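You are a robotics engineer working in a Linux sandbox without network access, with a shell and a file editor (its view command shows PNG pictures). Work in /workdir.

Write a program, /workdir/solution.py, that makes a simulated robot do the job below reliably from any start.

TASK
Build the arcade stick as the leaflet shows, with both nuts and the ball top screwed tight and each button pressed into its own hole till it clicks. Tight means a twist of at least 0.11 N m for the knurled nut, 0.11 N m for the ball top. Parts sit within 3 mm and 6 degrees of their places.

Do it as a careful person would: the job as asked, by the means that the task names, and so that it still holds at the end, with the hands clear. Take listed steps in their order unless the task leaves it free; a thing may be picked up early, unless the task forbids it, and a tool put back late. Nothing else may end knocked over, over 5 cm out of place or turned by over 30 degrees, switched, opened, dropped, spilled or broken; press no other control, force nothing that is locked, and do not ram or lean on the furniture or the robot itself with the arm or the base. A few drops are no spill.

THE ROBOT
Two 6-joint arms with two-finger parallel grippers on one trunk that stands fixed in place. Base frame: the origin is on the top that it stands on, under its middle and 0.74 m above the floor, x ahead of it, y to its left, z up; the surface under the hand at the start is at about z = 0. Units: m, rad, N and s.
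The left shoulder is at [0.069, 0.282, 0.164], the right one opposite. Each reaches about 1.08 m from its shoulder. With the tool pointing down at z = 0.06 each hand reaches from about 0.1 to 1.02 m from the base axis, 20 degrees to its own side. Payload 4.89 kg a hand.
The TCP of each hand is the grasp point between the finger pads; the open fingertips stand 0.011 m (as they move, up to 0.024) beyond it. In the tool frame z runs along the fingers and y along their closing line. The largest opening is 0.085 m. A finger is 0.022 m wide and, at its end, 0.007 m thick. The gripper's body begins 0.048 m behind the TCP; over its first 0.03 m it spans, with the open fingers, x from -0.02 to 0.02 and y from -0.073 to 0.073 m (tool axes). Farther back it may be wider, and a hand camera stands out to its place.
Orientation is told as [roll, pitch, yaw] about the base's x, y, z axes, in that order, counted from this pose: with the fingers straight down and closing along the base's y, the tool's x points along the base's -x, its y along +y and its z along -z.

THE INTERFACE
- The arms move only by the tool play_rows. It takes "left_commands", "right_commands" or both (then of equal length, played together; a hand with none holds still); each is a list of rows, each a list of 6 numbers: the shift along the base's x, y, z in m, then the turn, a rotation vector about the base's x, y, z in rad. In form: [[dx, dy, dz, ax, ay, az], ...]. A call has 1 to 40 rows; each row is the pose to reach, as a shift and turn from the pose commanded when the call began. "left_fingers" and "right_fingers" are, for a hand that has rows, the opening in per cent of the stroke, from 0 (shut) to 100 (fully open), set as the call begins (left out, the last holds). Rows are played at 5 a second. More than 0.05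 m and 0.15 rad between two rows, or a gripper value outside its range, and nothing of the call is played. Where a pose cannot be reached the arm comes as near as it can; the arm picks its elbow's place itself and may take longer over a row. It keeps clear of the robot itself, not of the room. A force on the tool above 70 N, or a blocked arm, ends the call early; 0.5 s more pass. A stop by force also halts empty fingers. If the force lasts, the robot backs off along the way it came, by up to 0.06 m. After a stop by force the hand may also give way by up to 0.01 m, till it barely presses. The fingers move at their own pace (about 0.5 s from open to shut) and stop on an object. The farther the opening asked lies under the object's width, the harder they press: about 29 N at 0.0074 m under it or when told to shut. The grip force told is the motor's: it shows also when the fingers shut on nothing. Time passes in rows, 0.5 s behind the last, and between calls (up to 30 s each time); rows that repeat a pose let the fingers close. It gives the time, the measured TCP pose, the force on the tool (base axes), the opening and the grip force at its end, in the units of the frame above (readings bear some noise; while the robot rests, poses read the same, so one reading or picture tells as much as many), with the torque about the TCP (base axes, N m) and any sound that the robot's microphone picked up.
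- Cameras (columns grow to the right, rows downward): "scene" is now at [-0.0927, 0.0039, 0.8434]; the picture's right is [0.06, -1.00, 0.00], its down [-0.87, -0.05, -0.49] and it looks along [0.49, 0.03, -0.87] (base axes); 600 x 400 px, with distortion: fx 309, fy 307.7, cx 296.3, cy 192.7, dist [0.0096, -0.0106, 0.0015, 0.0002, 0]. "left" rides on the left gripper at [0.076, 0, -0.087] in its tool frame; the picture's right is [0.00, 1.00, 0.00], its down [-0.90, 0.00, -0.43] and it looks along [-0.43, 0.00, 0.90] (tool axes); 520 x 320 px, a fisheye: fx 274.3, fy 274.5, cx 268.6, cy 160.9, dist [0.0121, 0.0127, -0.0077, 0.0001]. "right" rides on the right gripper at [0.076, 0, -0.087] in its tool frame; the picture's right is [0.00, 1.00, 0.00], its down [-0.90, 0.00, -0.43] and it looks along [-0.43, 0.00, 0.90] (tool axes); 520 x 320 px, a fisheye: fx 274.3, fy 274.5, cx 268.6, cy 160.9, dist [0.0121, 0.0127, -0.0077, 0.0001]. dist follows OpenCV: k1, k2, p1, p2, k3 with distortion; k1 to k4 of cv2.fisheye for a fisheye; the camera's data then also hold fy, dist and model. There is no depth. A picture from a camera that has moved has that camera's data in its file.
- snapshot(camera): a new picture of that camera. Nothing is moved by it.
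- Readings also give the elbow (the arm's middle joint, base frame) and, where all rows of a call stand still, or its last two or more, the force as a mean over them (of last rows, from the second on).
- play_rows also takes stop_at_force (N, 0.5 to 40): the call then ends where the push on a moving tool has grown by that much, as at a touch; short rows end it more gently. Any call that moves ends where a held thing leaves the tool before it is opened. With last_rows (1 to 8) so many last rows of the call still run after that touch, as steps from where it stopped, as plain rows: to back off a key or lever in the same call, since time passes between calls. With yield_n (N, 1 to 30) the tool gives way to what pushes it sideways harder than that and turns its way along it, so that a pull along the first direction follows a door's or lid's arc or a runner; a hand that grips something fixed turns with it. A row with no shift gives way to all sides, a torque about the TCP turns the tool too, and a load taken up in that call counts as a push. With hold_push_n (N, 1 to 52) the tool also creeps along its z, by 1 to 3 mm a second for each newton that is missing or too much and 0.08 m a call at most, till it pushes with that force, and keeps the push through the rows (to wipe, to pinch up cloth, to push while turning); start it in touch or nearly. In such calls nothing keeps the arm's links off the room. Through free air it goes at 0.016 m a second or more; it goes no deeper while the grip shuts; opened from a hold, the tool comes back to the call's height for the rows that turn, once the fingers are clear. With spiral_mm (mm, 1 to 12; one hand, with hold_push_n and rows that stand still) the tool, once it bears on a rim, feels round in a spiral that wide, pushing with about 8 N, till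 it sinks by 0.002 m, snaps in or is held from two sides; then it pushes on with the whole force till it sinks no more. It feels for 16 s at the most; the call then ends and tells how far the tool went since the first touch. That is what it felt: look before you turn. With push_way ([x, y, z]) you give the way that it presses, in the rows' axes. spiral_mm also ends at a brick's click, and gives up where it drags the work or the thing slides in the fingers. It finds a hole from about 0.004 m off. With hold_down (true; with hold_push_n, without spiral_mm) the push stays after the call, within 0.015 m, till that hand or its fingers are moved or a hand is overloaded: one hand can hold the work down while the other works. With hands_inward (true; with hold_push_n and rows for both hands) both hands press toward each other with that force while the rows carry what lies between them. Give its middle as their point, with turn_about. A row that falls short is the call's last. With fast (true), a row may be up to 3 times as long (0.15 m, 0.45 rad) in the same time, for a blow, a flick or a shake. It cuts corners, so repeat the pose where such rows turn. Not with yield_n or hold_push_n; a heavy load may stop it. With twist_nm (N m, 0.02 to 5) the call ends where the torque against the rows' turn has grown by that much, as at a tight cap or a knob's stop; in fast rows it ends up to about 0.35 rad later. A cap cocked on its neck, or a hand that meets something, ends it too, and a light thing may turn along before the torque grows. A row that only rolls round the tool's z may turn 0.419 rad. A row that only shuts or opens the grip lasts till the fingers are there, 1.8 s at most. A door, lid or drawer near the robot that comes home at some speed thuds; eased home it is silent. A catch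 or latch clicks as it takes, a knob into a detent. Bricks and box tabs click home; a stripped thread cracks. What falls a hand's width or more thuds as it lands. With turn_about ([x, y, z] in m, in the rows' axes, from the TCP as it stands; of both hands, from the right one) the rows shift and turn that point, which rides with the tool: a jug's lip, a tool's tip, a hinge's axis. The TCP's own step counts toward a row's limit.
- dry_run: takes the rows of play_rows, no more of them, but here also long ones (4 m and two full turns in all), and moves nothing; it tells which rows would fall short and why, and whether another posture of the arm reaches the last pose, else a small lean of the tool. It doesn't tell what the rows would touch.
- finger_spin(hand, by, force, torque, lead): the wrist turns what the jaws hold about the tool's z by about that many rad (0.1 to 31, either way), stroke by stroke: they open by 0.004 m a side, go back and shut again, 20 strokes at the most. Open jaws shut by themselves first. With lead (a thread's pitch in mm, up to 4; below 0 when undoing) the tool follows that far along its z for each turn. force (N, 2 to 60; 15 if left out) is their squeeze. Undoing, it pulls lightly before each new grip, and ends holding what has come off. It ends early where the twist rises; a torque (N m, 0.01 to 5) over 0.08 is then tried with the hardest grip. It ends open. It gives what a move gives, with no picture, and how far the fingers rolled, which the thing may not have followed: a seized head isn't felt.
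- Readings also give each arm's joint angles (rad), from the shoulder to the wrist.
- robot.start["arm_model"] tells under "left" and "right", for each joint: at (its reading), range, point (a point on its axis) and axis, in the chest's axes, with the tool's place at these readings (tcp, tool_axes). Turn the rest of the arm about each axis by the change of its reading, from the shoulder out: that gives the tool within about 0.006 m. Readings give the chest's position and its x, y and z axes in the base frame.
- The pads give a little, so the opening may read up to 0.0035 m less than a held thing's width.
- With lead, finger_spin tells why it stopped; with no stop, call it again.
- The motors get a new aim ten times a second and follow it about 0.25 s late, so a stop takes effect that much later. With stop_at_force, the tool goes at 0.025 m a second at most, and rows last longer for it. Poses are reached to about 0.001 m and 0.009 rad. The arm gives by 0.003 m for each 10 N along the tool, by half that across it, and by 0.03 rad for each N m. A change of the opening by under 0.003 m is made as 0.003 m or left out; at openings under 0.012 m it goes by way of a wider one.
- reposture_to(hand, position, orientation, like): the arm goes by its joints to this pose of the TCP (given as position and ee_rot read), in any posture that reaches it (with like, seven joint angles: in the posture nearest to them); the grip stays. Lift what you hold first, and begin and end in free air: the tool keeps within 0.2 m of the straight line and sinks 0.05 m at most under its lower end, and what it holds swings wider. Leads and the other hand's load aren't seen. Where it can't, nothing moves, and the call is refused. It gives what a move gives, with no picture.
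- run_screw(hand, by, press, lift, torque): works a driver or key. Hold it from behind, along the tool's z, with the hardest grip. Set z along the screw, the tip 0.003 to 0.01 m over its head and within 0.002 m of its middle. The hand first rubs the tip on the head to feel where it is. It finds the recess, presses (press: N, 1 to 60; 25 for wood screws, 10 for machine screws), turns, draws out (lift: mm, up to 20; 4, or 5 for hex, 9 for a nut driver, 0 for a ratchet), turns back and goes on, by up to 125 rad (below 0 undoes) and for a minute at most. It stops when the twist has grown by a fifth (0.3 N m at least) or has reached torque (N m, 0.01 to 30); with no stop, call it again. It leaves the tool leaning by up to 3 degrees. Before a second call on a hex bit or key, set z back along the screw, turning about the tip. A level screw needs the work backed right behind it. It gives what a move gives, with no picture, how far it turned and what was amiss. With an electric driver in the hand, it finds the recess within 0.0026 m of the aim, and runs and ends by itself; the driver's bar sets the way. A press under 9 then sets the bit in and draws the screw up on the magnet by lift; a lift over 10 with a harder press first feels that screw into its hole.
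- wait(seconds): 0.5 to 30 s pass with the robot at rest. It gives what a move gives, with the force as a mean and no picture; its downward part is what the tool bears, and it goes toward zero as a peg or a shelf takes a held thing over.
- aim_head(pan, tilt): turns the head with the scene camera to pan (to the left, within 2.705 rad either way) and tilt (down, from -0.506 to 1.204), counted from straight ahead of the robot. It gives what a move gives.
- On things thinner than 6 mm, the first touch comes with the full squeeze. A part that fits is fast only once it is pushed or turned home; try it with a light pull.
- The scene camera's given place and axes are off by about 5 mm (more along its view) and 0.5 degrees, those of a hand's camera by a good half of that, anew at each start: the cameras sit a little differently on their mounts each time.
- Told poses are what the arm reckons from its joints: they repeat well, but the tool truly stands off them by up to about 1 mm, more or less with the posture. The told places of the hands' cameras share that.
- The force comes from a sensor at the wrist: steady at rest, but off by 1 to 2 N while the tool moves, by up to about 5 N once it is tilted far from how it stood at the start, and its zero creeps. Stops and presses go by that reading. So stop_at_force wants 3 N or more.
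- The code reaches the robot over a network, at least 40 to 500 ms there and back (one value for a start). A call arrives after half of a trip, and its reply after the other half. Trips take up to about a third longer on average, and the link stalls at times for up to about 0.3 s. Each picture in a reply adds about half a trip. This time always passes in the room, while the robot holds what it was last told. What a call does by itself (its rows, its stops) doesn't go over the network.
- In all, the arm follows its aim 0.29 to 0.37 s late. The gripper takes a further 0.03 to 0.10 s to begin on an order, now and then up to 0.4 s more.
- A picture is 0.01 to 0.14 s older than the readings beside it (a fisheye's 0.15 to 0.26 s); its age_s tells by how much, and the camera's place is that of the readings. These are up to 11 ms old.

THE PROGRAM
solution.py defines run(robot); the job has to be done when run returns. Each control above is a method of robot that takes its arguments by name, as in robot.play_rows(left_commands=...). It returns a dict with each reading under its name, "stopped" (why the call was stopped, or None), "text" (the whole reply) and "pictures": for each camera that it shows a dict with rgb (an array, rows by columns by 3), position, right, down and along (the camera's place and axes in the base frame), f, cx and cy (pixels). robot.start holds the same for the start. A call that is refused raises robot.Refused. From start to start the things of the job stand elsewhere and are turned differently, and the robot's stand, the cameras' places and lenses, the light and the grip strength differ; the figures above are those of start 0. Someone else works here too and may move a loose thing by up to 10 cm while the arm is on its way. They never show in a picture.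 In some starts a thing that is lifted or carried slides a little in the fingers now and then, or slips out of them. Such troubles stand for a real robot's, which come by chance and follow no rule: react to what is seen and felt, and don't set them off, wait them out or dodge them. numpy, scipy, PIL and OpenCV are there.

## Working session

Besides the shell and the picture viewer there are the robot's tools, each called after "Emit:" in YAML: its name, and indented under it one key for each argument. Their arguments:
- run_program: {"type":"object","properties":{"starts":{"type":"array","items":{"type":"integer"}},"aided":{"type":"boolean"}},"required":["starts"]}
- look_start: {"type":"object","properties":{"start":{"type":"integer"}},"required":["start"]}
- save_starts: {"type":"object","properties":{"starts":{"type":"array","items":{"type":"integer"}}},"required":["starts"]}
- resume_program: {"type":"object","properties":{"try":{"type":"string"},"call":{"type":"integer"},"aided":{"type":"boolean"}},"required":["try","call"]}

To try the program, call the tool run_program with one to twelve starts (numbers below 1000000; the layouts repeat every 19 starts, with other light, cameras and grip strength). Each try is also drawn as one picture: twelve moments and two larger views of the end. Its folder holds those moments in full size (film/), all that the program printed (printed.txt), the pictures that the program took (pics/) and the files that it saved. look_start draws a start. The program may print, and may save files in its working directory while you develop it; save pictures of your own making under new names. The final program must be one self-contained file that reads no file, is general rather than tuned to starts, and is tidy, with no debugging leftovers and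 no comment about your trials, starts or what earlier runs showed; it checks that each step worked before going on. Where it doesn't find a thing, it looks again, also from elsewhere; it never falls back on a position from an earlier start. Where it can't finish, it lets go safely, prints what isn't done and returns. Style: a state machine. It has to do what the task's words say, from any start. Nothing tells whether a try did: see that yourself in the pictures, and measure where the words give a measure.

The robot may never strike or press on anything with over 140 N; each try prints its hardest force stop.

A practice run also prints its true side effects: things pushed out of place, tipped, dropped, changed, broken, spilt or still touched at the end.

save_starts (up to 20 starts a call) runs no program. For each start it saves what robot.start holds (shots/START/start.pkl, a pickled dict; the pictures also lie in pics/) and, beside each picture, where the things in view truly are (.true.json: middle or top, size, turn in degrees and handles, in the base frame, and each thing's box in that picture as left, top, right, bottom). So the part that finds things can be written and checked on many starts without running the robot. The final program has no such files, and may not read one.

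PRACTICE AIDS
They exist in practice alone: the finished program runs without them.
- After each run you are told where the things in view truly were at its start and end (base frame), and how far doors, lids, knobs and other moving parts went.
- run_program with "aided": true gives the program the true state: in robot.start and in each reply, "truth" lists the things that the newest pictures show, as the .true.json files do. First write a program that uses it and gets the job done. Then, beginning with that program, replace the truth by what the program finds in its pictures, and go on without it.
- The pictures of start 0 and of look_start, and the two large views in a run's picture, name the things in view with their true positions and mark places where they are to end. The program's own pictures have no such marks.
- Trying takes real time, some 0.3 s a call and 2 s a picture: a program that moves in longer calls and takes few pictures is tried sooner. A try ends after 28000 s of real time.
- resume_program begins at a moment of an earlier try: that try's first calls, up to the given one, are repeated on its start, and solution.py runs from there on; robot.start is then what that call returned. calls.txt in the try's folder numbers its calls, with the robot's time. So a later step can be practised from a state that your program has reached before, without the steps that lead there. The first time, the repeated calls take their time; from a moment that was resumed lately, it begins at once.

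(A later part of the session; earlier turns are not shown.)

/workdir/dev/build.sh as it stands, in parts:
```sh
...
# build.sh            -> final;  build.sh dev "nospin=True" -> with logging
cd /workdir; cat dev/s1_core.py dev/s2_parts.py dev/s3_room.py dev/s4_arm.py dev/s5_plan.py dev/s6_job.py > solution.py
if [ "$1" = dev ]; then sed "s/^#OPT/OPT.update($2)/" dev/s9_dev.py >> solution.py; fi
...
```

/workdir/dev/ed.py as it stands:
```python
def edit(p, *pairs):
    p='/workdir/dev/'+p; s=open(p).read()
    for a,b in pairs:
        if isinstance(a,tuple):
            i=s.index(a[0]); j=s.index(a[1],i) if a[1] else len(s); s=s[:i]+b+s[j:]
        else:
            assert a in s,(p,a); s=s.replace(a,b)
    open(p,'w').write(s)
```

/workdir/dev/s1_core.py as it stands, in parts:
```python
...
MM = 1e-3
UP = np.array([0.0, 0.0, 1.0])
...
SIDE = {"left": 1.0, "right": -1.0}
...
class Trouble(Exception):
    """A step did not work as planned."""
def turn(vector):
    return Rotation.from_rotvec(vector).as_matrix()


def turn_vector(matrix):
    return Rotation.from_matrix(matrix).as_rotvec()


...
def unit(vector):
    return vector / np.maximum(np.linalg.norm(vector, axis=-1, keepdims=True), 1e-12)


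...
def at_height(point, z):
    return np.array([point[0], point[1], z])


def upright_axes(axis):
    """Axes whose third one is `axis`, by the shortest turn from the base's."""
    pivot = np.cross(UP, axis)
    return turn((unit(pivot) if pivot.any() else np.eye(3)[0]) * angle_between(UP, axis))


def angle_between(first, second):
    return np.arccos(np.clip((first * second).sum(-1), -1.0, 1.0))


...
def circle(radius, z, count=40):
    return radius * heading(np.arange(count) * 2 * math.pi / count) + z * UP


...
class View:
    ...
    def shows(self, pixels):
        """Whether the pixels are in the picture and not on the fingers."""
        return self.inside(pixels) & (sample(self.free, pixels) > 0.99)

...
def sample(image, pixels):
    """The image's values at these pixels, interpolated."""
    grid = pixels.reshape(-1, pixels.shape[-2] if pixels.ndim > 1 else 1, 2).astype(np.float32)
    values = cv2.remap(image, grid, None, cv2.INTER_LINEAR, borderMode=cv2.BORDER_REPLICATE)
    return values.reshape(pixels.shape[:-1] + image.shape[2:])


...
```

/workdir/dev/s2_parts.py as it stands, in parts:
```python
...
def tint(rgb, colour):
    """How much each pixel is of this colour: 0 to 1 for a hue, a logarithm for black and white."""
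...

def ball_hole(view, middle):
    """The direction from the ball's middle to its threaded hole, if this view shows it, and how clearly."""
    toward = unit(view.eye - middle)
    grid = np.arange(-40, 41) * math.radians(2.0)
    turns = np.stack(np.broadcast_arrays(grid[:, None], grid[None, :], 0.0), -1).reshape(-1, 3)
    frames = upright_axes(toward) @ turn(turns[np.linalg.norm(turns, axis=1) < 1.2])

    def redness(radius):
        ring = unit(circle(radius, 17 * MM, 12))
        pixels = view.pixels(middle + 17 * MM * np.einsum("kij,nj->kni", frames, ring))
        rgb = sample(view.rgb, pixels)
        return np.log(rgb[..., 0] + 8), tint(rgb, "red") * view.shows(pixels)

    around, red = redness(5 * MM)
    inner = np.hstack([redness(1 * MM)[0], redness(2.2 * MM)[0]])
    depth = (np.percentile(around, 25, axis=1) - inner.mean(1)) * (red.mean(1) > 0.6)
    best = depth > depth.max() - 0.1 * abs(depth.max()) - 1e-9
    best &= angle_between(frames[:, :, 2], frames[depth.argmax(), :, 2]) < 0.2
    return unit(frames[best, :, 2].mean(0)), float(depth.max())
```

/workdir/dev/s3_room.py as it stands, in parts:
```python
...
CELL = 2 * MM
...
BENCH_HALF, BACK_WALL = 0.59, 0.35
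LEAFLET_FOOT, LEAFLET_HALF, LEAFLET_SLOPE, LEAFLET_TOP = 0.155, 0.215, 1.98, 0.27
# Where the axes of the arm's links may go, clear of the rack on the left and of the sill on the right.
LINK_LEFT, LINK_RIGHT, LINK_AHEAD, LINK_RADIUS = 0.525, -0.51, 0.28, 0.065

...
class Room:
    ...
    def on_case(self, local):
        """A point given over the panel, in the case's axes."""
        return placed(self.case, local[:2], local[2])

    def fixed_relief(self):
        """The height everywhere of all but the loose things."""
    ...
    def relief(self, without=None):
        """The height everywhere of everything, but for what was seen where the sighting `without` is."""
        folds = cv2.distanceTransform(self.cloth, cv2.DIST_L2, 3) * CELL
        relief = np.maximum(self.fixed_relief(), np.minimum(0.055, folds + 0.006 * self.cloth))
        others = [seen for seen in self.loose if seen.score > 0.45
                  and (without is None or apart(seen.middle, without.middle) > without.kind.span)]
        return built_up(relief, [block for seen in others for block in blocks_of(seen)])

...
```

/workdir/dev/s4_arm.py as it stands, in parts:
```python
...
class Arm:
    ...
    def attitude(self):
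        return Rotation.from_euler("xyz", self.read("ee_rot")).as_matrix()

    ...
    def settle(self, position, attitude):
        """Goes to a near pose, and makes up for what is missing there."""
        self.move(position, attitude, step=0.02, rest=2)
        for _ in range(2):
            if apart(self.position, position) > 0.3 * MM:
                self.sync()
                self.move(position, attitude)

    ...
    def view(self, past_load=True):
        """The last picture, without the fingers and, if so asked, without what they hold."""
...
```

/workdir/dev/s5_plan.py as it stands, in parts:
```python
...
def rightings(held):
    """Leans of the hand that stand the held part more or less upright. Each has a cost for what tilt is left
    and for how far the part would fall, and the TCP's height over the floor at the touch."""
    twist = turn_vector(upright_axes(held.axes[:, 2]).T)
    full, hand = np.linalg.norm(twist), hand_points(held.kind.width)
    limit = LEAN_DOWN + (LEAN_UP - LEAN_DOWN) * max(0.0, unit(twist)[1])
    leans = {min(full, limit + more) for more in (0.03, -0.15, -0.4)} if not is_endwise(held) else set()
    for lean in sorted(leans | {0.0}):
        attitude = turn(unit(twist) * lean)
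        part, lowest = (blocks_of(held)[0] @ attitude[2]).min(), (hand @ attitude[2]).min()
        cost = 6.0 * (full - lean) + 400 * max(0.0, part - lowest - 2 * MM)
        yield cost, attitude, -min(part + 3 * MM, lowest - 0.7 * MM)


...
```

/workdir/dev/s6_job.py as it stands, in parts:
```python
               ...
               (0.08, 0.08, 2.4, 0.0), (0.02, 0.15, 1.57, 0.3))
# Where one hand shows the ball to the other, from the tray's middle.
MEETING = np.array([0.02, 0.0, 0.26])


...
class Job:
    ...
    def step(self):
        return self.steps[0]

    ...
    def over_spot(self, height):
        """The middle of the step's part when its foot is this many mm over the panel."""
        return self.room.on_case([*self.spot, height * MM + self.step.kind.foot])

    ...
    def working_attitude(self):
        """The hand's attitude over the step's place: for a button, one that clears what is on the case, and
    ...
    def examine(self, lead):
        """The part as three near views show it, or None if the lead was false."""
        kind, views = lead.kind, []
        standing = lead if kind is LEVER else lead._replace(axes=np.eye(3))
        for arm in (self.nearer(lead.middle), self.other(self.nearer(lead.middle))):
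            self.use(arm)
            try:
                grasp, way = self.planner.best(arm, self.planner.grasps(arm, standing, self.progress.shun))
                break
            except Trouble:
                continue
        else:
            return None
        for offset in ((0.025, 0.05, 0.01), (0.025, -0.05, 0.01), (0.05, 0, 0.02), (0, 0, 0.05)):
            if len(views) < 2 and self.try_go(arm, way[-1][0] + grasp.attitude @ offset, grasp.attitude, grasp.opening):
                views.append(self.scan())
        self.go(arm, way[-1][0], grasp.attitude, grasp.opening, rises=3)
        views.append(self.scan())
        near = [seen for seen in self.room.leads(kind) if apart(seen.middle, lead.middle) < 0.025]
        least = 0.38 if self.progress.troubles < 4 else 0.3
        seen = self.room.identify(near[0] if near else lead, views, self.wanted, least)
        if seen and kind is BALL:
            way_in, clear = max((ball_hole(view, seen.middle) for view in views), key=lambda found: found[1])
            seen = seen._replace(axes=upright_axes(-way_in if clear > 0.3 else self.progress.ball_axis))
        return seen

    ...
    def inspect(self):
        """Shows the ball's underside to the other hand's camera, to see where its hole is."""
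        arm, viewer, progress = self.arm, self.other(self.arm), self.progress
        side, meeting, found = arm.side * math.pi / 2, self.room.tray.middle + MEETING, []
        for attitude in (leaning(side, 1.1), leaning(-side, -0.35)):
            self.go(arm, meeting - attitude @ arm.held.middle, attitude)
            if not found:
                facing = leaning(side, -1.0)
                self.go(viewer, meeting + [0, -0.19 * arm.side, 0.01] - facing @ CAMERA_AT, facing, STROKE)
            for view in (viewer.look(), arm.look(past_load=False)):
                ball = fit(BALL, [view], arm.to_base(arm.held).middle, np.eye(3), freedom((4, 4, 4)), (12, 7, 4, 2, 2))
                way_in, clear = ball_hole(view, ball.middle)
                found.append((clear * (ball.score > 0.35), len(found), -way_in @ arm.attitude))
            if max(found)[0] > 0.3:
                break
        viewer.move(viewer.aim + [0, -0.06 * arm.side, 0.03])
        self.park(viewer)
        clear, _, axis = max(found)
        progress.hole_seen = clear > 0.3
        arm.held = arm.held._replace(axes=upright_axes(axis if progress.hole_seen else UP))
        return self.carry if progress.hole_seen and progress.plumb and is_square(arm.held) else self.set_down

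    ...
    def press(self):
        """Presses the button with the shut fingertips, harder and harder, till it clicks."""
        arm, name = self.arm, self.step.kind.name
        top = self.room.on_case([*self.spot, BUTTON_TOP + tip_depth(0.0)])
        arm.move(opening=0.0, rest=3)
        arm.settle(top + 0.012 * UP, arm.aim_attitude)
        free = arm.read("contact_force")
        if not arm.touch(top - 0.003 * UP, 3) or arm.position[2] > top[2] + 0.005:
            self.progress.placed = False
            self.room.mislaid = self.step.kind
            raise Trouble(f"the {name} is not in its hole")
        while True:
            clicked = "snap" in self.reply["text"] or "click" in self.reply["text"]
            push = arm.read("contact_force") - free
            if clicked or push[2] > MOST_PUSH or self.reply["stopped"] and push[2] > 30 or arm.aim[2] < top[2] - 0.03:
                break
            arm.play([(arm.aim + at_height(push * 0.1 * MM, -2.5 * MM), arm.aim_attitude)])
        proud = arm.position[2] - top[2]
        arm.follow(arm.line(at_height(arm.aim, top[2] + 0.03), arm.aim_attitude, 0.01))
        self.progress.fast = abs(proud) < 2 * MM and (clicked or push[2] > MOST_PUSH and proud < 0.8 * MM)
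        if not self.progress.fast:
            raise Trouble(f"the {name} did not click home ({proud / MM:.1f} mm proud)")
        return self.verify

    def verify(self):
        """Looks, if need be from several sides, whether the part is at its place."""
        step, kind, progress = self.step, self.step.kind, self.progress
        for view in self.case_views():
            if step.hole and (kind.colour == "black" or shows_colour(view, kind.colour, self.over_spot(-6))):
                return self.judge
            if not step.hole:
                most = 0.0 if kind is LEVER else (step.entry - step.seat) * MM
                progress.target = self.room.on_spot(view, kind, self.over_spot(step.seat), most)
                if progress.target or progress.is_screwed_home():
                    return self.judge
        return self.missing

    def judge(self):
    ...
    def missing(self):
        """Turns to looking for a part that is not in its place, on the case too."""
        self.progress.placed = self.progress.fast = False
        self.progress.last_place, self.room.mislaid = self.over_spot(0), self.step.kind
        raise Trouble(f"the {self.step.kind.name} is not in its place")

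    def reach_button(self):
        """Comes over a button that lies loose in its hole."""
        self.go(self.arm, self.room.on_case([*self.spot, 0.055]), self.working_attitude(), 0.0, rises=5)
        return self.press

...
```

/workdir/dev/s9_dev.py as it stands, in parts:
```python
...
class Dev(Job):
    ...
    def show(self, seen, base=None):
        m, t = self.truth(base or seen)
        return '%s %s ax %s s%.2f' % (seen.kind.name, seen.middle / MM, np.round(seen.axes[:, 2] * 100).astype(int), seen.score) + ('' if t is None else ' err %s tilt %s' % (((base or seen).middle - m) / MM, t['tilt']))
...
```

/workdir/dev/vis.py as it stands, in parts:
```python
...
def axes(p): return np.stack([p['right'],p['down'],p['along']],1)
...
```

```bash
cd /workdir/dev; python3 - <<'E'
from ed import edit
edit('s3_room.py',
("""        folds = cv2.distanceTransform(self.cloth, cv2.DIST_L2, 3) * CELL
        relief = np.maximum(self.fixed_relief(), np.minimum(0.055, folds + 0.006 * self.cloth))
""","""        cloth = cv2.morphologyEx(self.cloth, cv2.MORPH_CLOSE, np.ones((11, 11)))
        folds = 3 * cv2.distanceTransform(cloth, cv2.DIST_L2, 3) * CELL + 0.006 * cloth
        relief = np.maximum(self.fixed_relief(), np.minimum(CLOTH_TOP, folds))
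"""),
("LEAFLET_TOP = 0.155, 0.215, 1.98, 0.27\n","LEAFLET_TOP = 0.155, 0.215, 1.98, 0.27\nCLOTH_TOP = 0.058\n"))
edit('s5_plan.py',
("    twist = turn_vector(upright_axes(held.axes[:, 2]).T)\n",
 "    axis = held.axes[:, 2] if held.axes[2, 2] > -0.99 else unit(np.array([-0.1, 0.0, -1.0]))\n    twist = turn_vector(upright_axes(axis).T)\n"))
edit('s2_parts.py',
(("def ball_hole",None),'''def ball_hole(view, middle, closing=(0.0, 0.0, 0.0)):
    """The direction from the ball's middle to its threaded hole, and how clearly this view shows it.
    What looks like a hole where the pads touch, along their `closing` line, does not count."""
    toward = unit(view.eye - middle)
    grid = np.arange(-40, 41) * math.radians(2.0)
    turns = np.stack(np.broadcast_arrays(grid[:, None], grid[None, :], 0.0), -1).reshape(-1, 3)
    frames = upright_axes(toward) @ turn(turns[np.linalg.norm(turns, axis=1) < 1.2])

    def shade(radius):
        ring = unit(circle(radius, 17 * MM, 12))
        pixels = view.pixels(middle + 17 * MM * np.einsum("kij,nj->kni", frames, ring))
        rgb = sample(view.rgb, pixels)
        return np.log(rgb + [8, 25, 25]) @ [0.7, 0.25, 0.25], tint(rgb, "red") * view.shows(pixels)

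    around, red = shade(5 * MM)
    inner = np.hstack([shade(1 * MM)[0], shade(2.2 * MM)[0]])
    depth = np.percentile(around, 10, axis=1) - inner.mean(1)
    depth *= (red.mean(1) > 0.6) & (np.abs(frames[:, :, 2] @ closing) < 0.78)
    best = depth > depth.max() - 0.1 * abs(depth.max()) - 1e-9
    best &= angle_between(frames[:, :, 2], frames[depth.argmax(), :, 2]) < 0.2
    return unit(frames[best, :, 2].mean(0)), float(depth.max())
'''))
edit('s6_job.py',
("if clear > 0.3 else self","if clear > CLEAR_HOLE else self"),
("ball_hole(view, ball.middle)","ball_hole(view, ball.middle, arm.attitude[:, 1])"),
("if max(found)[0] > 0.3:","if max(found)[0] > CLEAR_HOLE:"),
("progress.hole_seen = clear > 0.3","progress.hole_seen = clear > CLEAR_HOLE"),
("""# Where one hand shows the ball to the other, from the tray's middle.
MEETING = np.array([0.02, 0.0, 0.26])
""","""# Where one hand shows the ball to the other, from the tray's middle, and how clearly its hole must show.
MEETING, CLEAR_HOLE = np.array([0.02, 0.0, 0.26]), 0.2
"""),
("        arm.settle(top + 0.012 * UP, arm.aim_attitude)\n","        arm.settle(at_height(top, arm.aim[2]), arm.aim_attitude)\n"),
("""            self.progress.placed = False
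            self.room.mislaid = self.step.kind
            raise Trouble(f"the {name} is not in its hole")
""","""            return self.missing
"""),
("self.room.on_case([*self.spot, 0.055]), self.working_attitude(), 0.0, rises=5)","self.room.on_case([*self.spot, 0.065]), self.working_attitude(), 0.0, rises=5)"),
("        self.progress.last_place, self.room.mislaid = self.over_spot(0), self.step.kind\n","        self.progress.last_place, self.progress.lookouts, self.room.mislaid = self.over_spot(0), None, self.step.kind\n"),
)
E
cd /workdir; dev/build.sh dev "nospin=True,rdrop=[1,2,3,5,6,7,8,9,10,11,12],seed=5"; tail -30 runs/024_start11/log.txt | cut -c1-150; sed -n 140,298p dev/s1_core.py
```

```text
    row 11 (right hand): touch z 30.4 w 27.1 F [-0.7  0.7  1.3]
1172 t1786 p215 c2 set_down TROUBLE  the start button will not stand
1183 t1799 p218 c5 find start button [ 418.4 -191.7   18.2] ax [   0    0 -100] s0.70
1189 t1813 p218 c1 pick w 26.7 tilt 0 held [ -0.    0.  -12.2]
1196 t1826 p219 c2 set_down TROUBLE  the start button will not stand
1207 t1838 p222 c5 find start button [ 417.9 -192.3   18.2] ax [   0    0 -100] s0.69
1213 t1852 p222 c1 pick w 27.1 tilt 0 held [ -0.    0.  -12.5]
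1220 t1867 p223 c2 set_down TROUBLE  the start button will not stand
1231 t1882 p226 c6 find start button [ 389.4 -173.5   18.2] ax [   0    0 -100] s0.70
1237 t1896 p226 c1 pick w 27.1 tilt 0 held [  0.1   0.  -12.7]
    row 11 (right hand): touch z 30.7 w 27.1 F [-1.   0.5  1.8]
1244 t1910 p227 c2 set_down TROUBLE  the start button will not stand
1257 t1927 p230 c7 find start button [ 388.7 -184.3   18.2] ax [   0    0 -100] s0.67
1263 t1943 p230 c1 pick w 27.1 tilt 0 held [ -0.2   0.  -12. ]
1270 t1957 p231 c2 set_down TROUBLE  the start button will not stand
1281 t1970 p234 c6 find start button [ 467.9 -267.6   18.2] ax [   0    0 -100] s0.69
1287 t1984 p234 c1 pick w 26.7 tilt 0 held [ -0.5  -0.  -11.9]
1294 t1998 p235 c1 set_down TROUBLE  the start button will not stand
1305 t2011 p238 c5 find start button [ 461.6 -237.3   18.2] ax [   0    0 -100] s0.68
1311 t2024 p238 c1 pick w 27.1 tilt 0 held [ -0.2  -0.  -12.8]
    row 11 (right hand): touch z 30.8 w 27.1 F [-1.5  0.7  1.3]
1318 t2038 p239 c2 set_down TROUBLE  the start button will not stand
1329 t2050 p242 c5 find start button [ 447.5 -285.2   18.2] ax [   0    0 -100] s0.67
1335 t2064 p242 c1 pick w 26.7 tilt 0 held [ -0.2  -0.  -12. ]
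1342 t2077 p243 c2 set_down TROUBLE  the start button will not stand
1353 t2090 p246 c5 find start button [ 421.4 -305.4   18.2] ax [   0    0 -100] s0.71
1359 t2103 p246 c1 pick w 27.1 tilt 0 held [ -0.6  -0.  -12.5]
    row 11 (right hand): touch z 30.8 w 27.1 F [-0.8  1.   1.6]
1366 t2116 p247 c1 set_down TROUBLE  the start button will not stand
1369 t2121 p247 c0 finish 
    def on_plane(self, pixels, z):
        rays = self.rays(pixels)
        return self.eye + rays * ((z - self.eye[2]) / np.minimum(rays[..., 2], -1e-3))[..., None]

    def inside(self, pixels, margin=2):
        rows, columns = self.rgb.shape[:2]
        return ((pixels[..., 0] >= margin) & (pixels[..., 0] <= columns - 1 - margin)
                & (pixels[..., 1] >= margin) & (pixels[..., 1] <= rows - 1 - margin))

    def shows(self, pixels):
        """Whether the pixels are in the picture and not on the fingers."""
        return self.inside(pixels) & (sample(self.free, pixels) > 0.99)

    def mask(self, points):
        cv2.fillConvexPoly(self.free, cv2.convexHull(self.pixels(points).round().astype(np.int32)), 0)

    def grey(self):
        return self.rgb.mean(2)

    def plan_view(self, image, middle, half, step):
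        """`image` laid onto the level plane through `middle`: rows run along x, columns along y."""
        x = middle[0] + np.arange(-half[0], half[0] + step / 2, step)
        y = middle[1] + np.arange(-half[1], half[1] + step / 2, step)
        points = np.stack(np.broadcast_arrays(x[:, None], y[None, :], middle[2]), -1)
        pixels = self.pixels(points)
        return sample(image, pixels), points, pixels


def sample(image, pixels):
    """The image's values at these pixels, interpolated."""
    grid = pixels.reshape(-1, pixels.shape[-2] if pixels.ndim > 1 else 1, 2).astype(np.float32)
    values = cv2.remap(image, grid, None, cv2.INTER_LINEAR, borderMode=cv2.BORDER_REPLICATE)
    return values.reshape(pixels.shape[:-1] + image.shape[2:])


# ---------------------------------------------------------------- the case

PANEL_Z = 0.053
CASE_HALF = np.array([0.130, 0.085])
HOLES = {"green": (22, 8), "yellow": (59, 20), "red": (96, 16), "start": (-4, 58),
         "white": (22, -31), "blue": (59, -19), "orange": (96, -23)}
RING = {name: (15.2 if name == "start" else 18.2) * MM for name in HOLES}
WELL = np.array([-62.0, -8.0]) * MM
WELL_HALF = 25.4 * MM
STUD_REACH = 40 * MM
STUD_HEIGHT = 9 * MM


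def placed(pose, local, lift=0.0):
    """Points of a level frame (x, y, z, yaw) in the base frame."""
    local = np.asarray(local, float)
    return (pose[:3] + lift * UP + local[..., :1] * heading(pose[3])
            + local[..., 1:2] * heading(pose[3] + math.pi / 2))


def localised(pose, points):
    return (points - pose[:3]) @ yawed(pose[3])[:, :2]


def hole(name):
    return np.array(HOLES[name]) * MM


def panel_outline(filled, with_well):
    """Rows of point, outward normal, middle, reach, roundness and fullness for the panel's dark marks."""
    around = heading(np.arange(48) * math.pi / 24)[:, :2]
    marks = [(hole(name) + around * RING[name], around, [*hole(name), RING[name], 1, name in filled])
             for name in HOLES if name != "white" or name not in filled]
    along = np.linspace(-0.021, 0.021, 16)[:, None]
    for normal in heading(np.arange(4) * math.pi / 2)[:, :2] if with_well else ():
        points = WELL + normal * WELL_HALF + along * [-normal[1], normal[0]]
        marks.append((points, np.tile(normal, (16, 1)), [*WELL, WELL_HALF, 0, 0]))
    return np.vstack([np.column_stack([points, normals, np.tile(rest, (len(points), 1))])
                      for points, normals, rest in marks])


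def panel_edges(view, pose, outline, span):
    """Pixels where the marks' edges are seen, each with its row of the outline."""
    offsets = np.linspace(-span, span, 41)
    pixels = view.pixels(placed(pose, outline[:, None, :2] + offsets[None, :, None] * outline[:, None, 2:4]))
    profile = sample(view.rgb.min(2), pixels)
    facing = ((localised(pose, view.eye) - outline[:, :2]) * outline[:, 2:4]).sum(1) > 0
    seen = view.shows(pixels).all(1) & (facing | (outline[:, 8] == 0))
    bright = profile[:, -6:].mean(1)
    dark = profile[:, 8:12].mean(1) if span < 0.003 else 0.35 * bright
    below = profile < ((bright + dark) / 2)[:, None]
    last = 40 - np.argmax(below[:, ::-1], 1)
    level = np.percentile(bright[seen], 75) if seen.any() else 0.0
    good = np.flatnonzero(seen & below.any(1) & (last < 35) & (dark < 0.6 * bright) & (bright > 0.65 * level)
                          & (profile[:, -6:].min(1) > 0.85 * bright))
    last = last[good]
    share = ((bright + dark)[good] / 2 - profile[good, last]) / (profile[good, last + 1] - profile[good, last])
    return pixels[good, last] * (1 - share[:, None]) + pixels[good, last + 1] * share[:, None], outline[good]


def panel_misses(view, pose, pixels, outline):
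    """How far (mm) the seen edges lie from the marks."""
    off = localised(pose, view.on_plane(pixels, pose[2])) - outline[:, 4:6]
    reach = np.where(outline[:, 7] > 0, np.linalg.norm(off, axis=1), (off * outline[:, 2:4]).sum(1))
    return (reach - outline[:, 6]) / MM


def fit_panel(view, pose, outline, free_height=False):
    """Refines the case's pose in one view; also gives the edge points that agree with it."""
    free = np.eye(4)[[0, 1, 2, 3] if free_height else [0, 1, 3]]
    for span in (0.007, 0.005, 0.0025, 0.0025):
        edges = panel_edges(view, pose, outline, span)
        result = least_squares(lambda x: np.r_[panel_misses(view, pose + x @ free, *edges), 10 * x],
                               np.zeros(len(free)), loss="cauchy", f_scale=span * 120, x_scale=MM)
        pose = pose + result.x @ free
    good = np.abs(result.fun[:-len(free)]) < (0.8 if free_height else 0.45)
    return pose, (edges[0][good], edges[1][good])


def fit_mount(pictures, edges, pose):
    """The case's pose and the camera's mounting error that suit all views, and the typical miss (mm)."""
    def shifted(x):
        return np.array([pose[0] + x[0], pose[1] + x[1], PANEL_Z, pose[3] + x[2]])

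    def misses(x):
        return np.concatenate([panel_misses(View(picture, x[3:]), shifted(x), *edge)
                               for picture, edge in zip(pictures, edges)] + [20 * x])

    result = least_squares(misses, np.zeros(9), loss="soft_l1", f_scale=0.3, x_scale=MM)
    return shifted(result.x), result.x[3:], float(np.median(np.abs(result.fun)))


def search_panel(view, filled, with_well, middle, half):
    """The case's rough pose, by matching the pattern of its holes in a plan view."""
    step = 2.5 * MM
    flat, points, _ = view.plan_view(view.rgb.min(2), at_height(middle, PANEL_Z), half, step)
    flat = np.log(flat + 25.0)
    grid = np.arange(-56, 57) * step
    grid = np.stack(np.broadcast_arrays(grid[:, None], grid[None, :], 0.0), -1)
    best = (-1.0, None)
    for yaw in np.radians(np.arange(0, 360, 3)):
        local = grid @ yawed(yaw)[:, :2]
        used = (np.abs(local[..., 0]) < 0.122) & (local[..., 1] > -0.055) & (local[..., 1] < 0.079)
        dark = np.zeros_like(used)
        for name in HOLES:
            distance = np.linalg.norm(local - hole(name), axis=-1)
            if name != "white" or name not in filled:
                dark |= distance < RING[name]
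            else:
                used &= distance > RING[name] + 0.003
        if with_well:
            dark |= np.abs(local - WELL).max(-1) < WELL_HALF
        else:
            used &= (np.abs(local - WELL) > [0.035, 0.055]).any(-1)
        weight = used.astype(np.float32)
        pattern = (weight * (dark[used].mean() - dark)).astype(np.float32)
        total, power, match = (cv2.matchTemplate(image, kernel, cv2.TM_CCORR) for image, kernel in
                               ((flat, weight), (flat * flat, weight), (flat, pattern)))
        spread = np.maximum(power - total ** 2 / weight.sum(), 0.02 * weight.sum())
        score = match / np.sqrt(spread * (pattern ** 2).sum())
        row, column = np.unravel_index(score.argmax(), score.shape)
        if score[row, column] > best[0]:
            best = (score[row, column], np.r_[points[row + 56, column + 56], wrap(yaw)])
    return best
```

Emit:
run_program:
  starts: [11,15,13,4,7,18]

```text
start 11: the program ran to its end; ended at 2187 s after 1410 calls; force stops 0; side effects: none; picture: runs/026_start11/film.png
truly, at the start (base frame, m): arcade stick case middle [0.37, 0.0, 0.034], turned -90.0 degrees; lever unit middle [0.42, 0.2, 0.041], turned -90.0 degrees; shaft cover middle [0.306, 0.249, 0.02], turned -24.0 degrees; dust washer middle [0.38, 0.3, 0.018], turned -90.0 degrees; knurled nut middle [0.345, 0.226, 0.012], turned -64.0 degrees; knurled nut middle [0.195, 0.314, 0.008], turned -104.0 degrees; ball top middle [0.477, 0.342, 0.022], turned 150.0 degrees; small start button middle [0.494, -0.051, 0.019], turned -24.0 degrees; green arcade button middle [0.459, -0.294, 0.019], turned -25.0 degrees; yellow arcade button middle [0.382, -0.169, 0.019], turned 163.0 degrees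; red arcade button middle [0.149, -0.232, 0.014], turned -120.0 degrees; white arcade button middle [0.336, -0.33, 0.019], turned 115.0 degrees; blue arcade button middle [0.295, -0.185, 0.019], turned -90.0 degrees; orange arcade button middle [0.37, -0.249, 0.019], turned -90.0 degrees; arcade stick leaflet middle [0.625, 0.0, 0.133], turned -90.0 degrees; microfibre cloth middle [0.453, 0.472, 0.019], its own corners [[0.443, 0.539, 0.001], [0.343, 0.473, 0.01], [0.379, 0.451, 0.049], [0.596, 0.472, 0.001]], 28% lying open
truly, at the end (base frame, m): arcade stick case middle [0.37, 0.0, 0.034], turned -90.0 degrees; lever unit middle [0.361, 0.062, 0.059], turned -90.0 degrees; shaft cover middle [0.361, 0.061, 0.071], turned 11.0 degrees; dust washer middle [0.362, 0.061, 0.057], turned -100.0 degrees; knurled nut middle [0.401, 0.062, 0.067], turned 117.0 degrees; knurled nut middle [0.321, 0.062, 0.067], turned -38.0 degrees; ball top middle [0.361, 0.062, 0.11], turned -31.0 degrees; small start button middle [0.428, 0.004, 0.047], turned -63.0 degrees; green arcade button middle [0.378, -0.022, 0.047], turned 5.0 degrees; yellow arcade button middle [0.39, -0.059, 0.047], turned 132.0 degrees; red arcade button middle [0.386, -0.096, 0.047], turned -170.0 degrees; white arcade button middle [0.339, -0.022, 0.047], turned -158.0 degrees; blue arcade button middle [0.351, -0.059, 0.047], turned 104.0 degrees; orange arcade button middle [0.347, -0.096, 0.047], turned -60.0 degrees; microfibre cloth middle [0.453, 0.472, 0.019], its own corners [[0.443, 0.539, 0.001], [0.343, 0.473, 0.01], [0.379, 0.451, 0.049], [0.596, 0.472, 0.001]], 28% lying open; grey job tray middle [0.37, 0.0, 0.011], turned -90.0 degrees
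rdrop: TEST DROP at [336.  160.2  93.7]
missing: the knurled nut is not in its place
rdrop: TEST DROP at [355.6 159.6  89.3]
missing: the knurled nut is not in its place
pick: what was taken for the knurled nut is stuck
The arcade stick is built.

start 15: the program ran to its end; ended at 1326 s after 833 calls; force stops 0; side effects: none; picture: runs/026_start15/film.png
truly, at the start (base frame, m): arcade stick case middle [0.37, -0.05, 0.034], turned -90.0 degrees; lever unit middle [0.438, 0.14, 0.041], turned 89.0 degrees; shaft cover middle [0.146, 0.236, 0.015], turned -99.0 degrees; dust washer middle [0.38, 0.25, 0.018], turned -90.0 degrees; knurled nut middle [0.3, 0.135, 0.012], turned -90.0 degrees; knurled nut middle [0.245, 0.297, 0.012], turned 50.0 degrees; ball top middle [0.5, 0.233, 0.022], turned -27.0 degrees; small start button middle [0.448, -0.265, 0.019], turned -90.0 degrees; green arcade button middle [0.496, -0.35, 0.019], turned -169.0 degrees; yellow arcade button middle [0.415, -0.22, 0.019], turned -98.0 degrees; red arcade button middle [0.189, -0.328, 0.014], turned 147.0 degrees; white arcade button middle [0.248, -0.379, 0.019], turned -7.0 degrees; blue arcade button middle [0.262, -0.248, 0.019], turned 35.0 degrees; orange arcade button middle [0.332, -0.298, 0.019], turned -114.0 degrees; arcade stick leaflet middle [0.625, -0.05, 0.133], turned -90.0 degrees; microfibre cloth middle [0.453, 0.422, 0.019], its own corners [[0.443, 0.489, 0.001], [0.343, 0.423, 0.01], [0.379, 0.401, 0.049], [0.596, 0.422, 0.001]], 28% lying open
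truly, at the end (base frame, m): arcade stick case middle [0.37, -0.05, 0.034], turned -90.0 degrees; lever unit middle [0.361, 0.013, 0.059], turned 90.0 degrees; shaft cover middle [0.361, 0.013, 0.071], turned 39.0 degrees; dust washer middle [0.361, 0.014, 0.057], turned -91.0 degrees; knurled nut middle [0.402, 0.012, 0.067], turned 3.0 degrees; knurled nut middle [0.322, 0.012, 0.067], turned 125.0 degrees; ball top middle [0.361, 0.013, 0.11], turned -84.0 degrees; small start button middle [0.448, -0.265, 0.019], turned -90.0 degrees; green arcade button middle [0.496, -0.35, 0.019], turned -169.0 degrees; yellow arcade button middle [0.416, -0.221, 0.019], turned -99.0 degrees; red arcade button middle [0.389, -0.198, 0.019], turned 158.0 degrees; white arcade button middle [0.248, -0.379, 0.019], turned -7.0 degrees; blue arcade button middle [0.262, -0.248, 0.019], turned 35.0 degrees; orange arcade button middle [0.332, -0.298, 0.019], turned -114.0 degrees; microfibre cloth middle [0.453, 0.422, 0.019], its own corners [[0.443, 0.489, 0.001], [0.343, 0.423, 0.01], [0.379, 0.401, 0.049], [0.596, 0.422, 0.001]], 28% lying open; grey job tray middle [0.37, -0.05, 0.011], turned -90.0 degrees
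rdrop: TEST DROP at [311.   74.2  96.2]
missing: the knurled nut is not in its place
rdrop: TEST DROP at [309.1  99.8 150. ]
rdrop: TEST DROP at [418.4 132.7 109. ]
missing: the shaft cover is not in its place
Not done: red button, yellow button, green button, start button, orange button, blue butto

start 13: the program ran to its end; ended at 2763 s after 1595 calls; force stops 0; side effects: none; picture: runs/026_start13/film.png
truly, at the start (base frame, m): arcade stick case middle [0.375, -0.022, 0.034], turned 8.0 degrees; lever unit middle [0.42, 0.15, 0.041], turned -90.0 degrees; shaft cover middle [0.208, 0.318, 0.015], turned 50.0 degrees; dust washer middle [0.38, 0.25, 0.018], turned -90.0 degrees; knurled nut middle [0.144, 0.155, 0.007], turned -52.0 degrees; knurled nut middle [0.311, 0.248, 0.012], turned 76.0 degrees; ball top middle [0.487, 0.336, 0.017], turned -3.0 degrees; small start button middle [0.448, -0.265, 0.019], turned -90.0 degrees; green arcade button middle [0.348, -0.331, 0.019], turned -143.0 degrees; yellow arcade button middle [0.348, -0.235, 0.019], turned -120.0 degrees; red arcade button middle [0.251, -0.298, 0.019], turned -136.0 degrees; white arcade button middle [0.188, -0.374, 0.014], turned 98.0 degrees; blue arcade button middle [0.24, -0.237, 0.019], turned 89.0 degrees; orange arcade button middle [0.422, -0.362, 0.019], turned -65.0 degrees; arcade stick leaflet middle [0.625, -0.05, 0.133], turned -90.0 degrees; microfibre cloth middle [0.453, 0.422, 0.019], its own corners [[0.443, 0.489, 0.001], [0.343, 0.423, 0.01], [0.379, 0.402, 0.049], [0.596, 0.422, 0.001]], 28% lying open
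truly, at the end (base frame, m): arcade stick case middle [0.375, -0.022, 0.034], turned 8.0 degrees; lever unit middle [0.314, -0.039, 0.059], turned -172.0 degrees; shaft cover middle [0.314, -0.039, 0.071], turned 116.0 degrees; dust washer middle [0.314, -0.038, 0.057], turned -161.0 degrees; knurled nut middle [0.309, 0.001, 0.067], turned -113.0 degrees; knurled nut middle [0.32, -0.078, 0.067], turned 6.0 degrees; ball top middle [0.314, -0.039, 0.11], turned -131.0 degrees; small start button middle [0.362, 0.035, 0.047], turned -67.0 degrees; green arcade button middle [0.395, -0.011, 0.047], turned -38.0 degrees; yellow arcade button middle [0.43, 0.007, 0.047], turned -103.0 degrees; red arcade button middle [0.467, 0.008, 0.047], turned -101.0 degrees; white arcade button middle [0.401, -0.049, 0.047], turned -58.0 degrees; blue arcade button middle [0.436, -0.032, 0.047], turned -174.0 degrees; orange arcade button middle [0.473, -0.03, 0.047], turned 52.0 degrees; microfibre cloth middle [0.453, 0.422, 0.019], its own corners [[0.443, 0.489, 0.001], [0.343, 0.423, 0.01], [0.379, 0.402, 0.049], [0.596, 0.422, 0.001]], 28% lying open; grey job tray middle [0.37, -0.05, 0.011], turned -90.0 degrees
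rdrop: TEST DROP at [311.9 216.8 150. ]
rdrop: TEST DROP at [307.3  16.8 105.3]
missing: the knurled nut is not in its place
rdrop: TEST DROP at [323.   96.1 104.5]
pick: the fingers closed to 0.0 mm on the shaft cover
The arcade stick is built.

start 4: the program ran to its end; ended at 2633 s after 1394 calls; force stops 0; side effects: none; picture: runs/026_start4/film.png
truly, at the start (base frame, m): arcade stick case middle [0.362, -0.098, 0.034], turned -177.0 degrees; lever unit middle [0.42, 0.1, 0.041], turned -90.0 degrees; shaft cover middle [0.255, 0.194, 0.02], turned 167.0 degrees; dust washer middle [0.38, 0.2, 0.018], turned -90.0 degrees; knurled nut middle [0.279, 0.086, 0.012], turned -55.0 degrees; knurled nut middle [0.233, 0.126, 0.012], turned 57.0 degrees; ball top middle [0.367, 0.337, 0.017], turned 5.0 degrees; small start button middle [0.473, -0.271, 0.019], turned 141.0 degrees; green arcade button middle [0.474, -0.333, 0.019], turned -16.0 degrees; yellow arcade button middle [0.419, -0.269, 0.019], turned 9.0 degrees; red arcade button middle [0.253, -0.347, 0.019], turned 24.0 degrees; white arcade button middle [0.315, -0.531, 0.014], turned -54.0 degrees; blue arcade button middle [0.269, -0.287, 0.019], turned 23.0 degrees; orange arcade button middle [0.473, -0.401, 0.019], turned -154.0 degrees; arcade stick leaflet middle [0.625, -0.1, 0.133], turned -90.0 degrees; microfibre cloth middle [0.453, 0.372, 0.019], its own corners [[0.443, 0.439, 0.001], [0.343, 0.375, 0.011], [0.379, 0.353, 0.048], [0.596, 0.372, 0.001]], 28% lying open
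truly, at the end (base frame, m): arcade stick case middle [0.362, -0.098, 0.034], turned -177.0 degrees; lever unit middle [0.423, -0.085, 0.059], turned -177.0 degrees; shaft cover middle [0.422, -0.085, 0.071], turned 98.0 degrees; dust washer middle [0.422, -0.085, 0.057], turned -168.0 degrees; knurled nut middle [0.421, -0.046, 0.067], turned -103.0 degrees; knurled nut middle [0.426, -0.126, 0.067], turned -162.0 degrees; ball top middle [0.423, -0.085, 0.11], turned 43.0 degrees; small start button middle [0.369, -0.155, 0.047], turned -176.0 degrees; green arcade button middle [0.341, -0.107, 0.047], turned 22.0 degrees; yellow arcade button middle [0.304, -0.121, 0.047], turned -57.0 degrees; red arcade button middle [0.267, -0.119, 0.047], turned -91.0 degrees; white arcade button middle [0.338, -0.068, 0.047], turned -93.0 degrees; blue arcade button middle [0.302, -0.082, 0.047], turned -165.0 degrees; orange arcade button middle [0.265, -0.08, 0.047], turned -101.0 degrees; microfibre cloth middle [0.453, 0.372, 0.019], its own corners [[0.443, 0.439, 0.001], [0.342, 0.375, 0.011], [0.379, 0.352, 0.049], [0.596, 0.372, 0.001]], 29% lying open; grey job tray middle [0.37, -0.1, 0.011], turned -90.0 degrees
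rdrop: TEST DROP at [339.5  29.7  94.3]
missing: the knurled nut is not in its place
pick: something is in the left hand's way
rdrop: TEST DROP at [312.2 115.4 150. ]
rdrop: TEST DROP at [314.6 115.2  96.8]
The arcade stick is built.

start 7: the program ran to its end; ended at 2692 s after 1494 calls; force stops 0; side effects: none; picture: runs/026_start7/film.png
truly, at the start (base frame, m): arcade stick case middle [0.37, 0.0, 0.034], turned -90.0 degrees; lever unit middle [0.469, 0.218, 0.041], turned 176.0 degrees; shaft cover middle [0.262, 0.296, 0.02], turned 123.0 degrees; dust washer middle [0.38, 0.3, 0.018], turned -90.0 degrees; knurled nut middle [0.164, 0.196, 0.007], turned -105.0 degrees; knurled nut middle [0.309, 0.224, 0.012], turned -76.0 degrees; ball top middle [0.478, 0.341, 0.021], turned 23.0 degrees; small start button middle [0.485, -0.19, 0.019], turned -114.0 degrees; green arcade button middle [0.343, -0.34, 0.019], turned -84.0 degrees; yellow arcade button middle [0.498, -0.099, 0.019], turned 0.0 degrees; red arcade button middle [0.269, -0.247, 0.019], turned -169.0 degrees; white arcade button middle [0.204, -0.385, 0.014], turned 67.0 degrees; blue arcade button middle [0.295, -0.185, 0.019], turned -90.0 degrees; orange arcade button middle [0.415, -0.282, 0.019], turned -39.0 degrees; arcade stick leaflet middle [0.625, 0.0, 0.133], turned -90.0 degrees; grey job tray middle [0.37, 0.0, 0.011], turned -90.0 degrees
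truly, at the end (base frame, m): arcade stick case middle [0.37, 0.0, 0.034], turned -90.0 degrees; lever unit middle [0.361, 0.062, 0.059], turned 90.0 degrees; shaft cover middle [0.361, 0.062, 0.071], turned 105.0 degrees; dust washer middle [0.362, 0.062, 0.057], turned -24.0 degrees; knurled nut middle [0.402, 0.063, 0.067], turned -43.0 degrees; knurled nut middle [0.322, 0.062, 0.067], turned -41.0 degrees; ball top middle [0.361, 0.062, 0.11], turned -22.0 degrees; small start button middle [0.428, 0.005, 0.047], turned -36.0 degrees; green arcade button middle [0.378, -0.022, 0.047], turned 158.0 degrees; yellow arcade button middle [0.39, -0.059, 0.047], turned 8.0 degrees; red arcade button middle [0.386, -0.096, 0.047], turned 22.0 degrees; white arcade button middle [0.339, -0.022, 0.047], turned 127.0 degrees; blue arcade button middle [0.351, -0.059, 0.047], turned -67.0 degrees; orange arcade button middle [0.347, -0.096, 0.047], turned -47.0 degrees; microfibre cloth middle [0.453, 0.472, 0.019], its own corners [[0.443, 0.539, 0.001], [0.343, 0.473, 0.01], [0.379, 0.451, 0.049], [0.596, 0.472, 0.001]], 28% lying open; grey job tray middle [0.37, 0.0, 0.011], turned -90.0 degrees
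rdrop: TEST DROP at [216.4 151.6  91.2]
missing: the knurled nut is not in its place
rdrop: TEST DROP at [339.5 150.9 125. ]
missing: the knurled nut is not in its place
pick: what was taken for the knurled nut is stuck
The arcade stick is built.

start 18: the program ran to its end; ended at 2535 s after 1599 calls; force stops 0; side effects: none; picture: runs/026_start18/film.png
truly, at the start (base frame, m): arcade stick case middle [0.32, -0.1, 0.034], turned -90.0 degrees; lever unit middle [0.335, 0.101, 0.041], turned -31.0 degrees; shaft cover middle [0.206, 0.249, 0.02], turned -90.0 degrees; dust washer middle [0.33, 0.2, 0.018], turned -90.0 degrees; knurled nut middle [0.201, 0.101, 0.012], turned 69.0 degrees; knurled nut middle [0.191, 0.162, 0.012], turned -20.0 degrees; ball top middle [0.43, 0.226, 0.021], turned 8.0 degrees; small start button middle [0.436, -0.227, 0.019], turned -151.0 degrees; green arcade button middle [0.397, -0.429, 0.019], turned 143.0 degrees; yellow arcade button middle [0.32, -0.285, 0.019], turned -90.0 degrees; red arcade button middle [0.202, -0.338, 0.019], turned -46.0 degrees; white arcade button middle [0.15, -0.51, 0.014], turned 150.0 degrees; blue arcade button middle [0.245, -0.285, 0.019], turned -90.0 degrees; orange arcade button middle [0.343, -0.43, 0.019], turned 85.0 degrees; arcade stick leaflet middle [0.575, -0.1, 0.133], turned -90.0 degrees; microfibre cloth middle [0.403, 0.372, 0.019], its own corners [[0.393, 0.439, 0.001], [0.293, 0.373, 0.01], [0.329, 0.351, 0.049], [0.546, 0.372, 0.001]], 28% lying open
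truly, at the end (base frame, m): arcade stick case middle [0.321, -0.1, 0.034], turned -90.0 degrees; lever unit middle [0.313, -0.038, 0.059], turned -90.0 degrees; shaft cover middle [0.313, -0.038, 0.071], turned 141.0 degrees; dust washer middle [0.313, -0.037, 0.057], turned -80.0 degrees; knurled nut middle [0.352, -0.038, 0.067], turned 103.0 degrees; knurled nut middle [0.272, -0.038, 0.067], turned 0.0 degrees; ball top middle [0.313, -0.038, 0.11], turned -37.0 degrees; small start button middle [0.379, -0.096, 0.047], turned 133.0 degrees; green arcade button middle [0.329, -0.122, 0.047], turned -170.0 degrees; yellow arcade button middle [0.341, -0.159, 0.047], turned -20.0 degrees; red arcade button middle [0.337, -0.196, 0.047], turned -67.0 degrees; white arcade button middle [0.29, -0.122, 0.047], turned 56.0 degrees; blue arcade button middle [0.302, -0.159, 0.047], turned -56.0 degrees; orange arcade button middle [0.298, -0.196, 0.047], turned -67.0 degrees; microfibre cloth middle [0.403, 0.372, 0.019], its own corners [[0.393, 0.439, 0.001], [0.293, 0.373, 0.01], [0.329, 0.351, 0.049], [0.546, 0.372, 0.001]], 28% lying open; arcade stick leaflet middle [0.575, -0.1, 0.133], turned -90.0 degrees
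rdrop: TEST DROP at [299.8 129.9  82.7]
rdrop: TEST DROP at [304.  107.5  82.7]
rdrop: TEST DROP at [311.3 -39.3 158.3]
missing: the shaft cover is not in its place
rdrop: TEST DROP at [318.9 -52.  175.7]
The arcade stick is built.
```

```bash
cd /workdir; tail -45 runs/026_start15/log.txt | cut -c1-170 | grep -v "row "; for s in 11 13 4 7 18; do echo == $s; grep TROUBLE runs/026_start$s/log.txt | grep -v "TEST DROP\|not in its place" | cut -c1-130; done
```

```text
    hardest press of base, trunk or arm so far: 41 N z 199.6 w 85.1 F [-0.1  0.  -1.2]
    hardest press of base, trunk or arm so far: 41 N z 200.3 w 85.1 F [-0.3  0.1 -1.1]
    hardest press of base, trunk or arm so far: 41 N z 199.6 w 85.1 F [-0.5  0.1 -1.1]
    hardest press of base, trunk or arm so far: 41 N z 200.0 w 85.1 F [ 0.2 -0.2 -1.2]
    hardest press of base, trunk or arm so far: 41 N z 200.2 w 85.1 F [ 0.7 -0.3 -2.5]
    hardest press of base, trunk or arm so far: 41 N z 199.6 w 85.1 F [ 1.8  0.2 -2.7]
    hardest press of base, trunk or arm so far: 41 N z 200.3 w 85.1 F [ 1.2  0.2 -3.1]
    hardest press of base, trunk or arm so far: 41 N z 200.5 w 85.1 F [ 0.1  0.7 -1.7]
    hardest press of base, trunk or arm so far: 41 N z 199.7 w 85.1 F [ 0.3 -0.8 -3.3]
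    hardest press of base, trunk or arm so far: 41 N z 199.8 w 85.1 F [-0.8 -0.7 -0.4]
776 t1236 p165 c0 search TROUBLE  the red button is nowhere to be seen
    hardest press of base, trunk or arm so far: 41 N z 240.0 w 85.1 F [-0.5 -0.9 -1. ]
    hardest press of base, trunk or arm so far: 41 N z 70.0 w 42.9 F [-0.9  1.6 -0.5]
    hardest press of base, trunk or arm so far: 41 N z 114.7 w 42.9 F [-1.6  1.3 -1. ]
    hardest press of base, trunk or arm so far: 41 N z 82.4 w 42.9 F [-1.2  1.4 -0.2]
788 t1253 p168 c5 find red button [ 388.9 -198.2   18.2] ax [  0   0 100] s0.75
    hardest press of base, trunk or arm so far: 41 N z 83.5 w 42.9 F [-1.   1.  -0.8]
791 t1261 p168 c2 pick TROUBLE  something is in the right hand's way
    hardest press of base, trunk or arm so far: 41 N z 80.4 w 42.9 F [-1.3  1.3 -0.6]
    hardest press of base, trunk or arm so far: 41 N z 78.3 w 42.9 F [-1.2  1.3 -0.8]
    hardest press of base, trunk or arm so far: 41 N z 78.0 w 42.9 F [-0.5  1.1 -1. ]
    hardest press of base, trunk or arm so far: 41 N z 86.3 w 42.9 F [-1.2  0.8 -1. ]
802 t1273 p171 c5 find red button [ 389.  -198.3   18.2] ax [  0   0 100] s0.65
    hardest press of base, trunk or arm so far: 41 N z 87.2 w 42.9 F [-1.3  1.1 -1.3]
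805 t1281 p171 c2 pick TROUBLE  something is in the right hand's way
    hardest press of base, trunk or arm so far: 41 N z 86.5 w 42.9 F [-0.9  1.1 -1.6]
    hardest press of base, trunk or arm so far: 41 N z 54.8 w 42.9 F [-1.5  1.8 -0.9]
    hardest press of base, trunk or arm so far: 41 N z 71.4 w 42.9 F [-1.9  1.6 -1.1]
813 t1290 p173 c4 find red button [ 389.  -198.    18.2] ax [  0   0 100] s0.80
    hardest press of base, trunk or arm so far: 41 N z 72.2 w 42.9 F [-1.5  1.8 -1.2]
816 t1298 p173 c1 pick TROUBLE  something is in the right hand's way
    hardest press of base, trunk or arm so far: 41 N z 73.1 w 42.9 F [-1.3  2.5 -1.1]
    hardest press of base, trunk or arm so far: 41 N z 103.7 w 42.9 F [-0.8  0.1 -0.8]
    hardest press of base, trunk or arm so far: 41 N z 104.0 w 42.9 F [-0.1  0.6 -0.9]
    hardest press of base, trunk or arm so far: 41 N z 102.0 w 42.9 F [-0.3  0.1 -0.9]
827 t1311 p176 c5 find red button [ 389.  -198.9   18.2] ax [  0   0 100] s0.76
    hardest press of base, trunk or arm so far: 41 N z 89.8 w 42.9 F [-1.   1.5 -0.8]
830 t1319 p176 c1 pick TROUBLE  something is in the right hand's way
    hardest press of base, trunk or arm so far: 41 N z 87.2 w 42.9 F [-1.3  1.2 -1.3]
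    hardest press of base, trunk or arm so far: 41 N z 239.8 w 42.9 F [ 0.1 -0.3 -0.8]
833 t1326 p176 c0 finish 
== 11
262 t409 p53 c1 pick TROUBLE  what was taken for the knurled nut is stuck
747 t1190 p146 c1 set_down TROUBLE  the right arm stopped short (stopped in row 13 (right hand): the arm was blocked; the commande
== 13
336 t591 p70 c0 pick TROUBLE  the fingers closed to 0.0 mm on the shaft cover
354 t622 p74 c0 pick TROUBLE  the fingers closed to 0.0 mm on the shaft cover
373 t656 p78 c0 pick TROUBLE  the shaft cover left the fingers
394 t692 p82 c0 pick TROUBLE  the fingers closed to 0.0 mm on the shaft cover
412 t723 p86 c0 pick TROUBLE  the fingers closed to 0.0 mm on the shaft cover
430 t756 p90 c0 pick TROUBLE  the fingers closed to 4.8 mm on the shaft cover
432 t762 p90 c0 recover TROUBLE  the left arm stopped short
450 t795 p94 c0 pick TROUBLE  the fingers closed to 0.0 mm on the shaft cover
470 t831 p98 c0 pick TROUBLE  the fingers closed to 0.0 mm on the shaft cover
482 t858 p100 c0 pick TROUBLE  the fingers closed to 0.0 mm on the shaft cover
483 t861 p100 c0 recover TROUBLE  the left arm stopped short
512 t913 p107 c0 pick TROUBLE  what was taken for the shaft cover is stuck
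== 4
136 t263 p33 c1 pick TROUBLE  something is in the left hand's way
774 t1502 p153 c2 set_down TROUBLE  something is in the right hand's way
779 t1517 p154 c2 set_down TROUBLE  something is in the right hand's way
808 t1583 p158 c1 set_down TROUBLE  the right arm stopped short (stopped in row 20 (right hand): the arm was blocked; the commande
813 t1596 p159 c2 set_down TROUBLE  something is in the right hand's way
== 7
248 t469 p52 c2 pick TROUBLE  what was taken for the knurled nut is stuck
722 t1339 p147 c1 set_down TROUBLE  the right arm stopped short (stopped in row 7 (right hand): the held thing left the tool; the 
745 t1383 p151 c1 set_down TROUBLE  the right arm stopped short (stopped in row 13 (right hand): the arm was blocked (forearm on s
773 t1446 p156 c2 set_down TROUBLE  something is in the right hand's way
== 18
529 t897 p105 c3 set_down TROUBLE  something is in the right hand's way
534 t905 p106 c3 set_down TROUBLE  something is in the right hand's way
1252 t2001 p217 c0 pick TROUBLE  something is in the right hand's way
1266 t2025 p220 c0 pick TROUBLE  something is in the right hand's way
1282 t2053 p223 c0 pick TROUBLE  something is in the right hand's way
1293 t2067 p226 c0 pick TROUBLE  no way for the right arm
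1306 t2088 p229 c0 pick TROUBLE  something is in the right hand's way
1320 t2109 p232 c0 pick TROUBLE  something is in the right hand's way
1334 t2131 p235 c0 pick TROUBLE  something is in the right hand's way
1353 t2164 p238 c0 pick TROUBLE  what was taken for the white button is stuck
1427 t2261 p259 c0 pick TROUBLE  something is in the right hand's way
```

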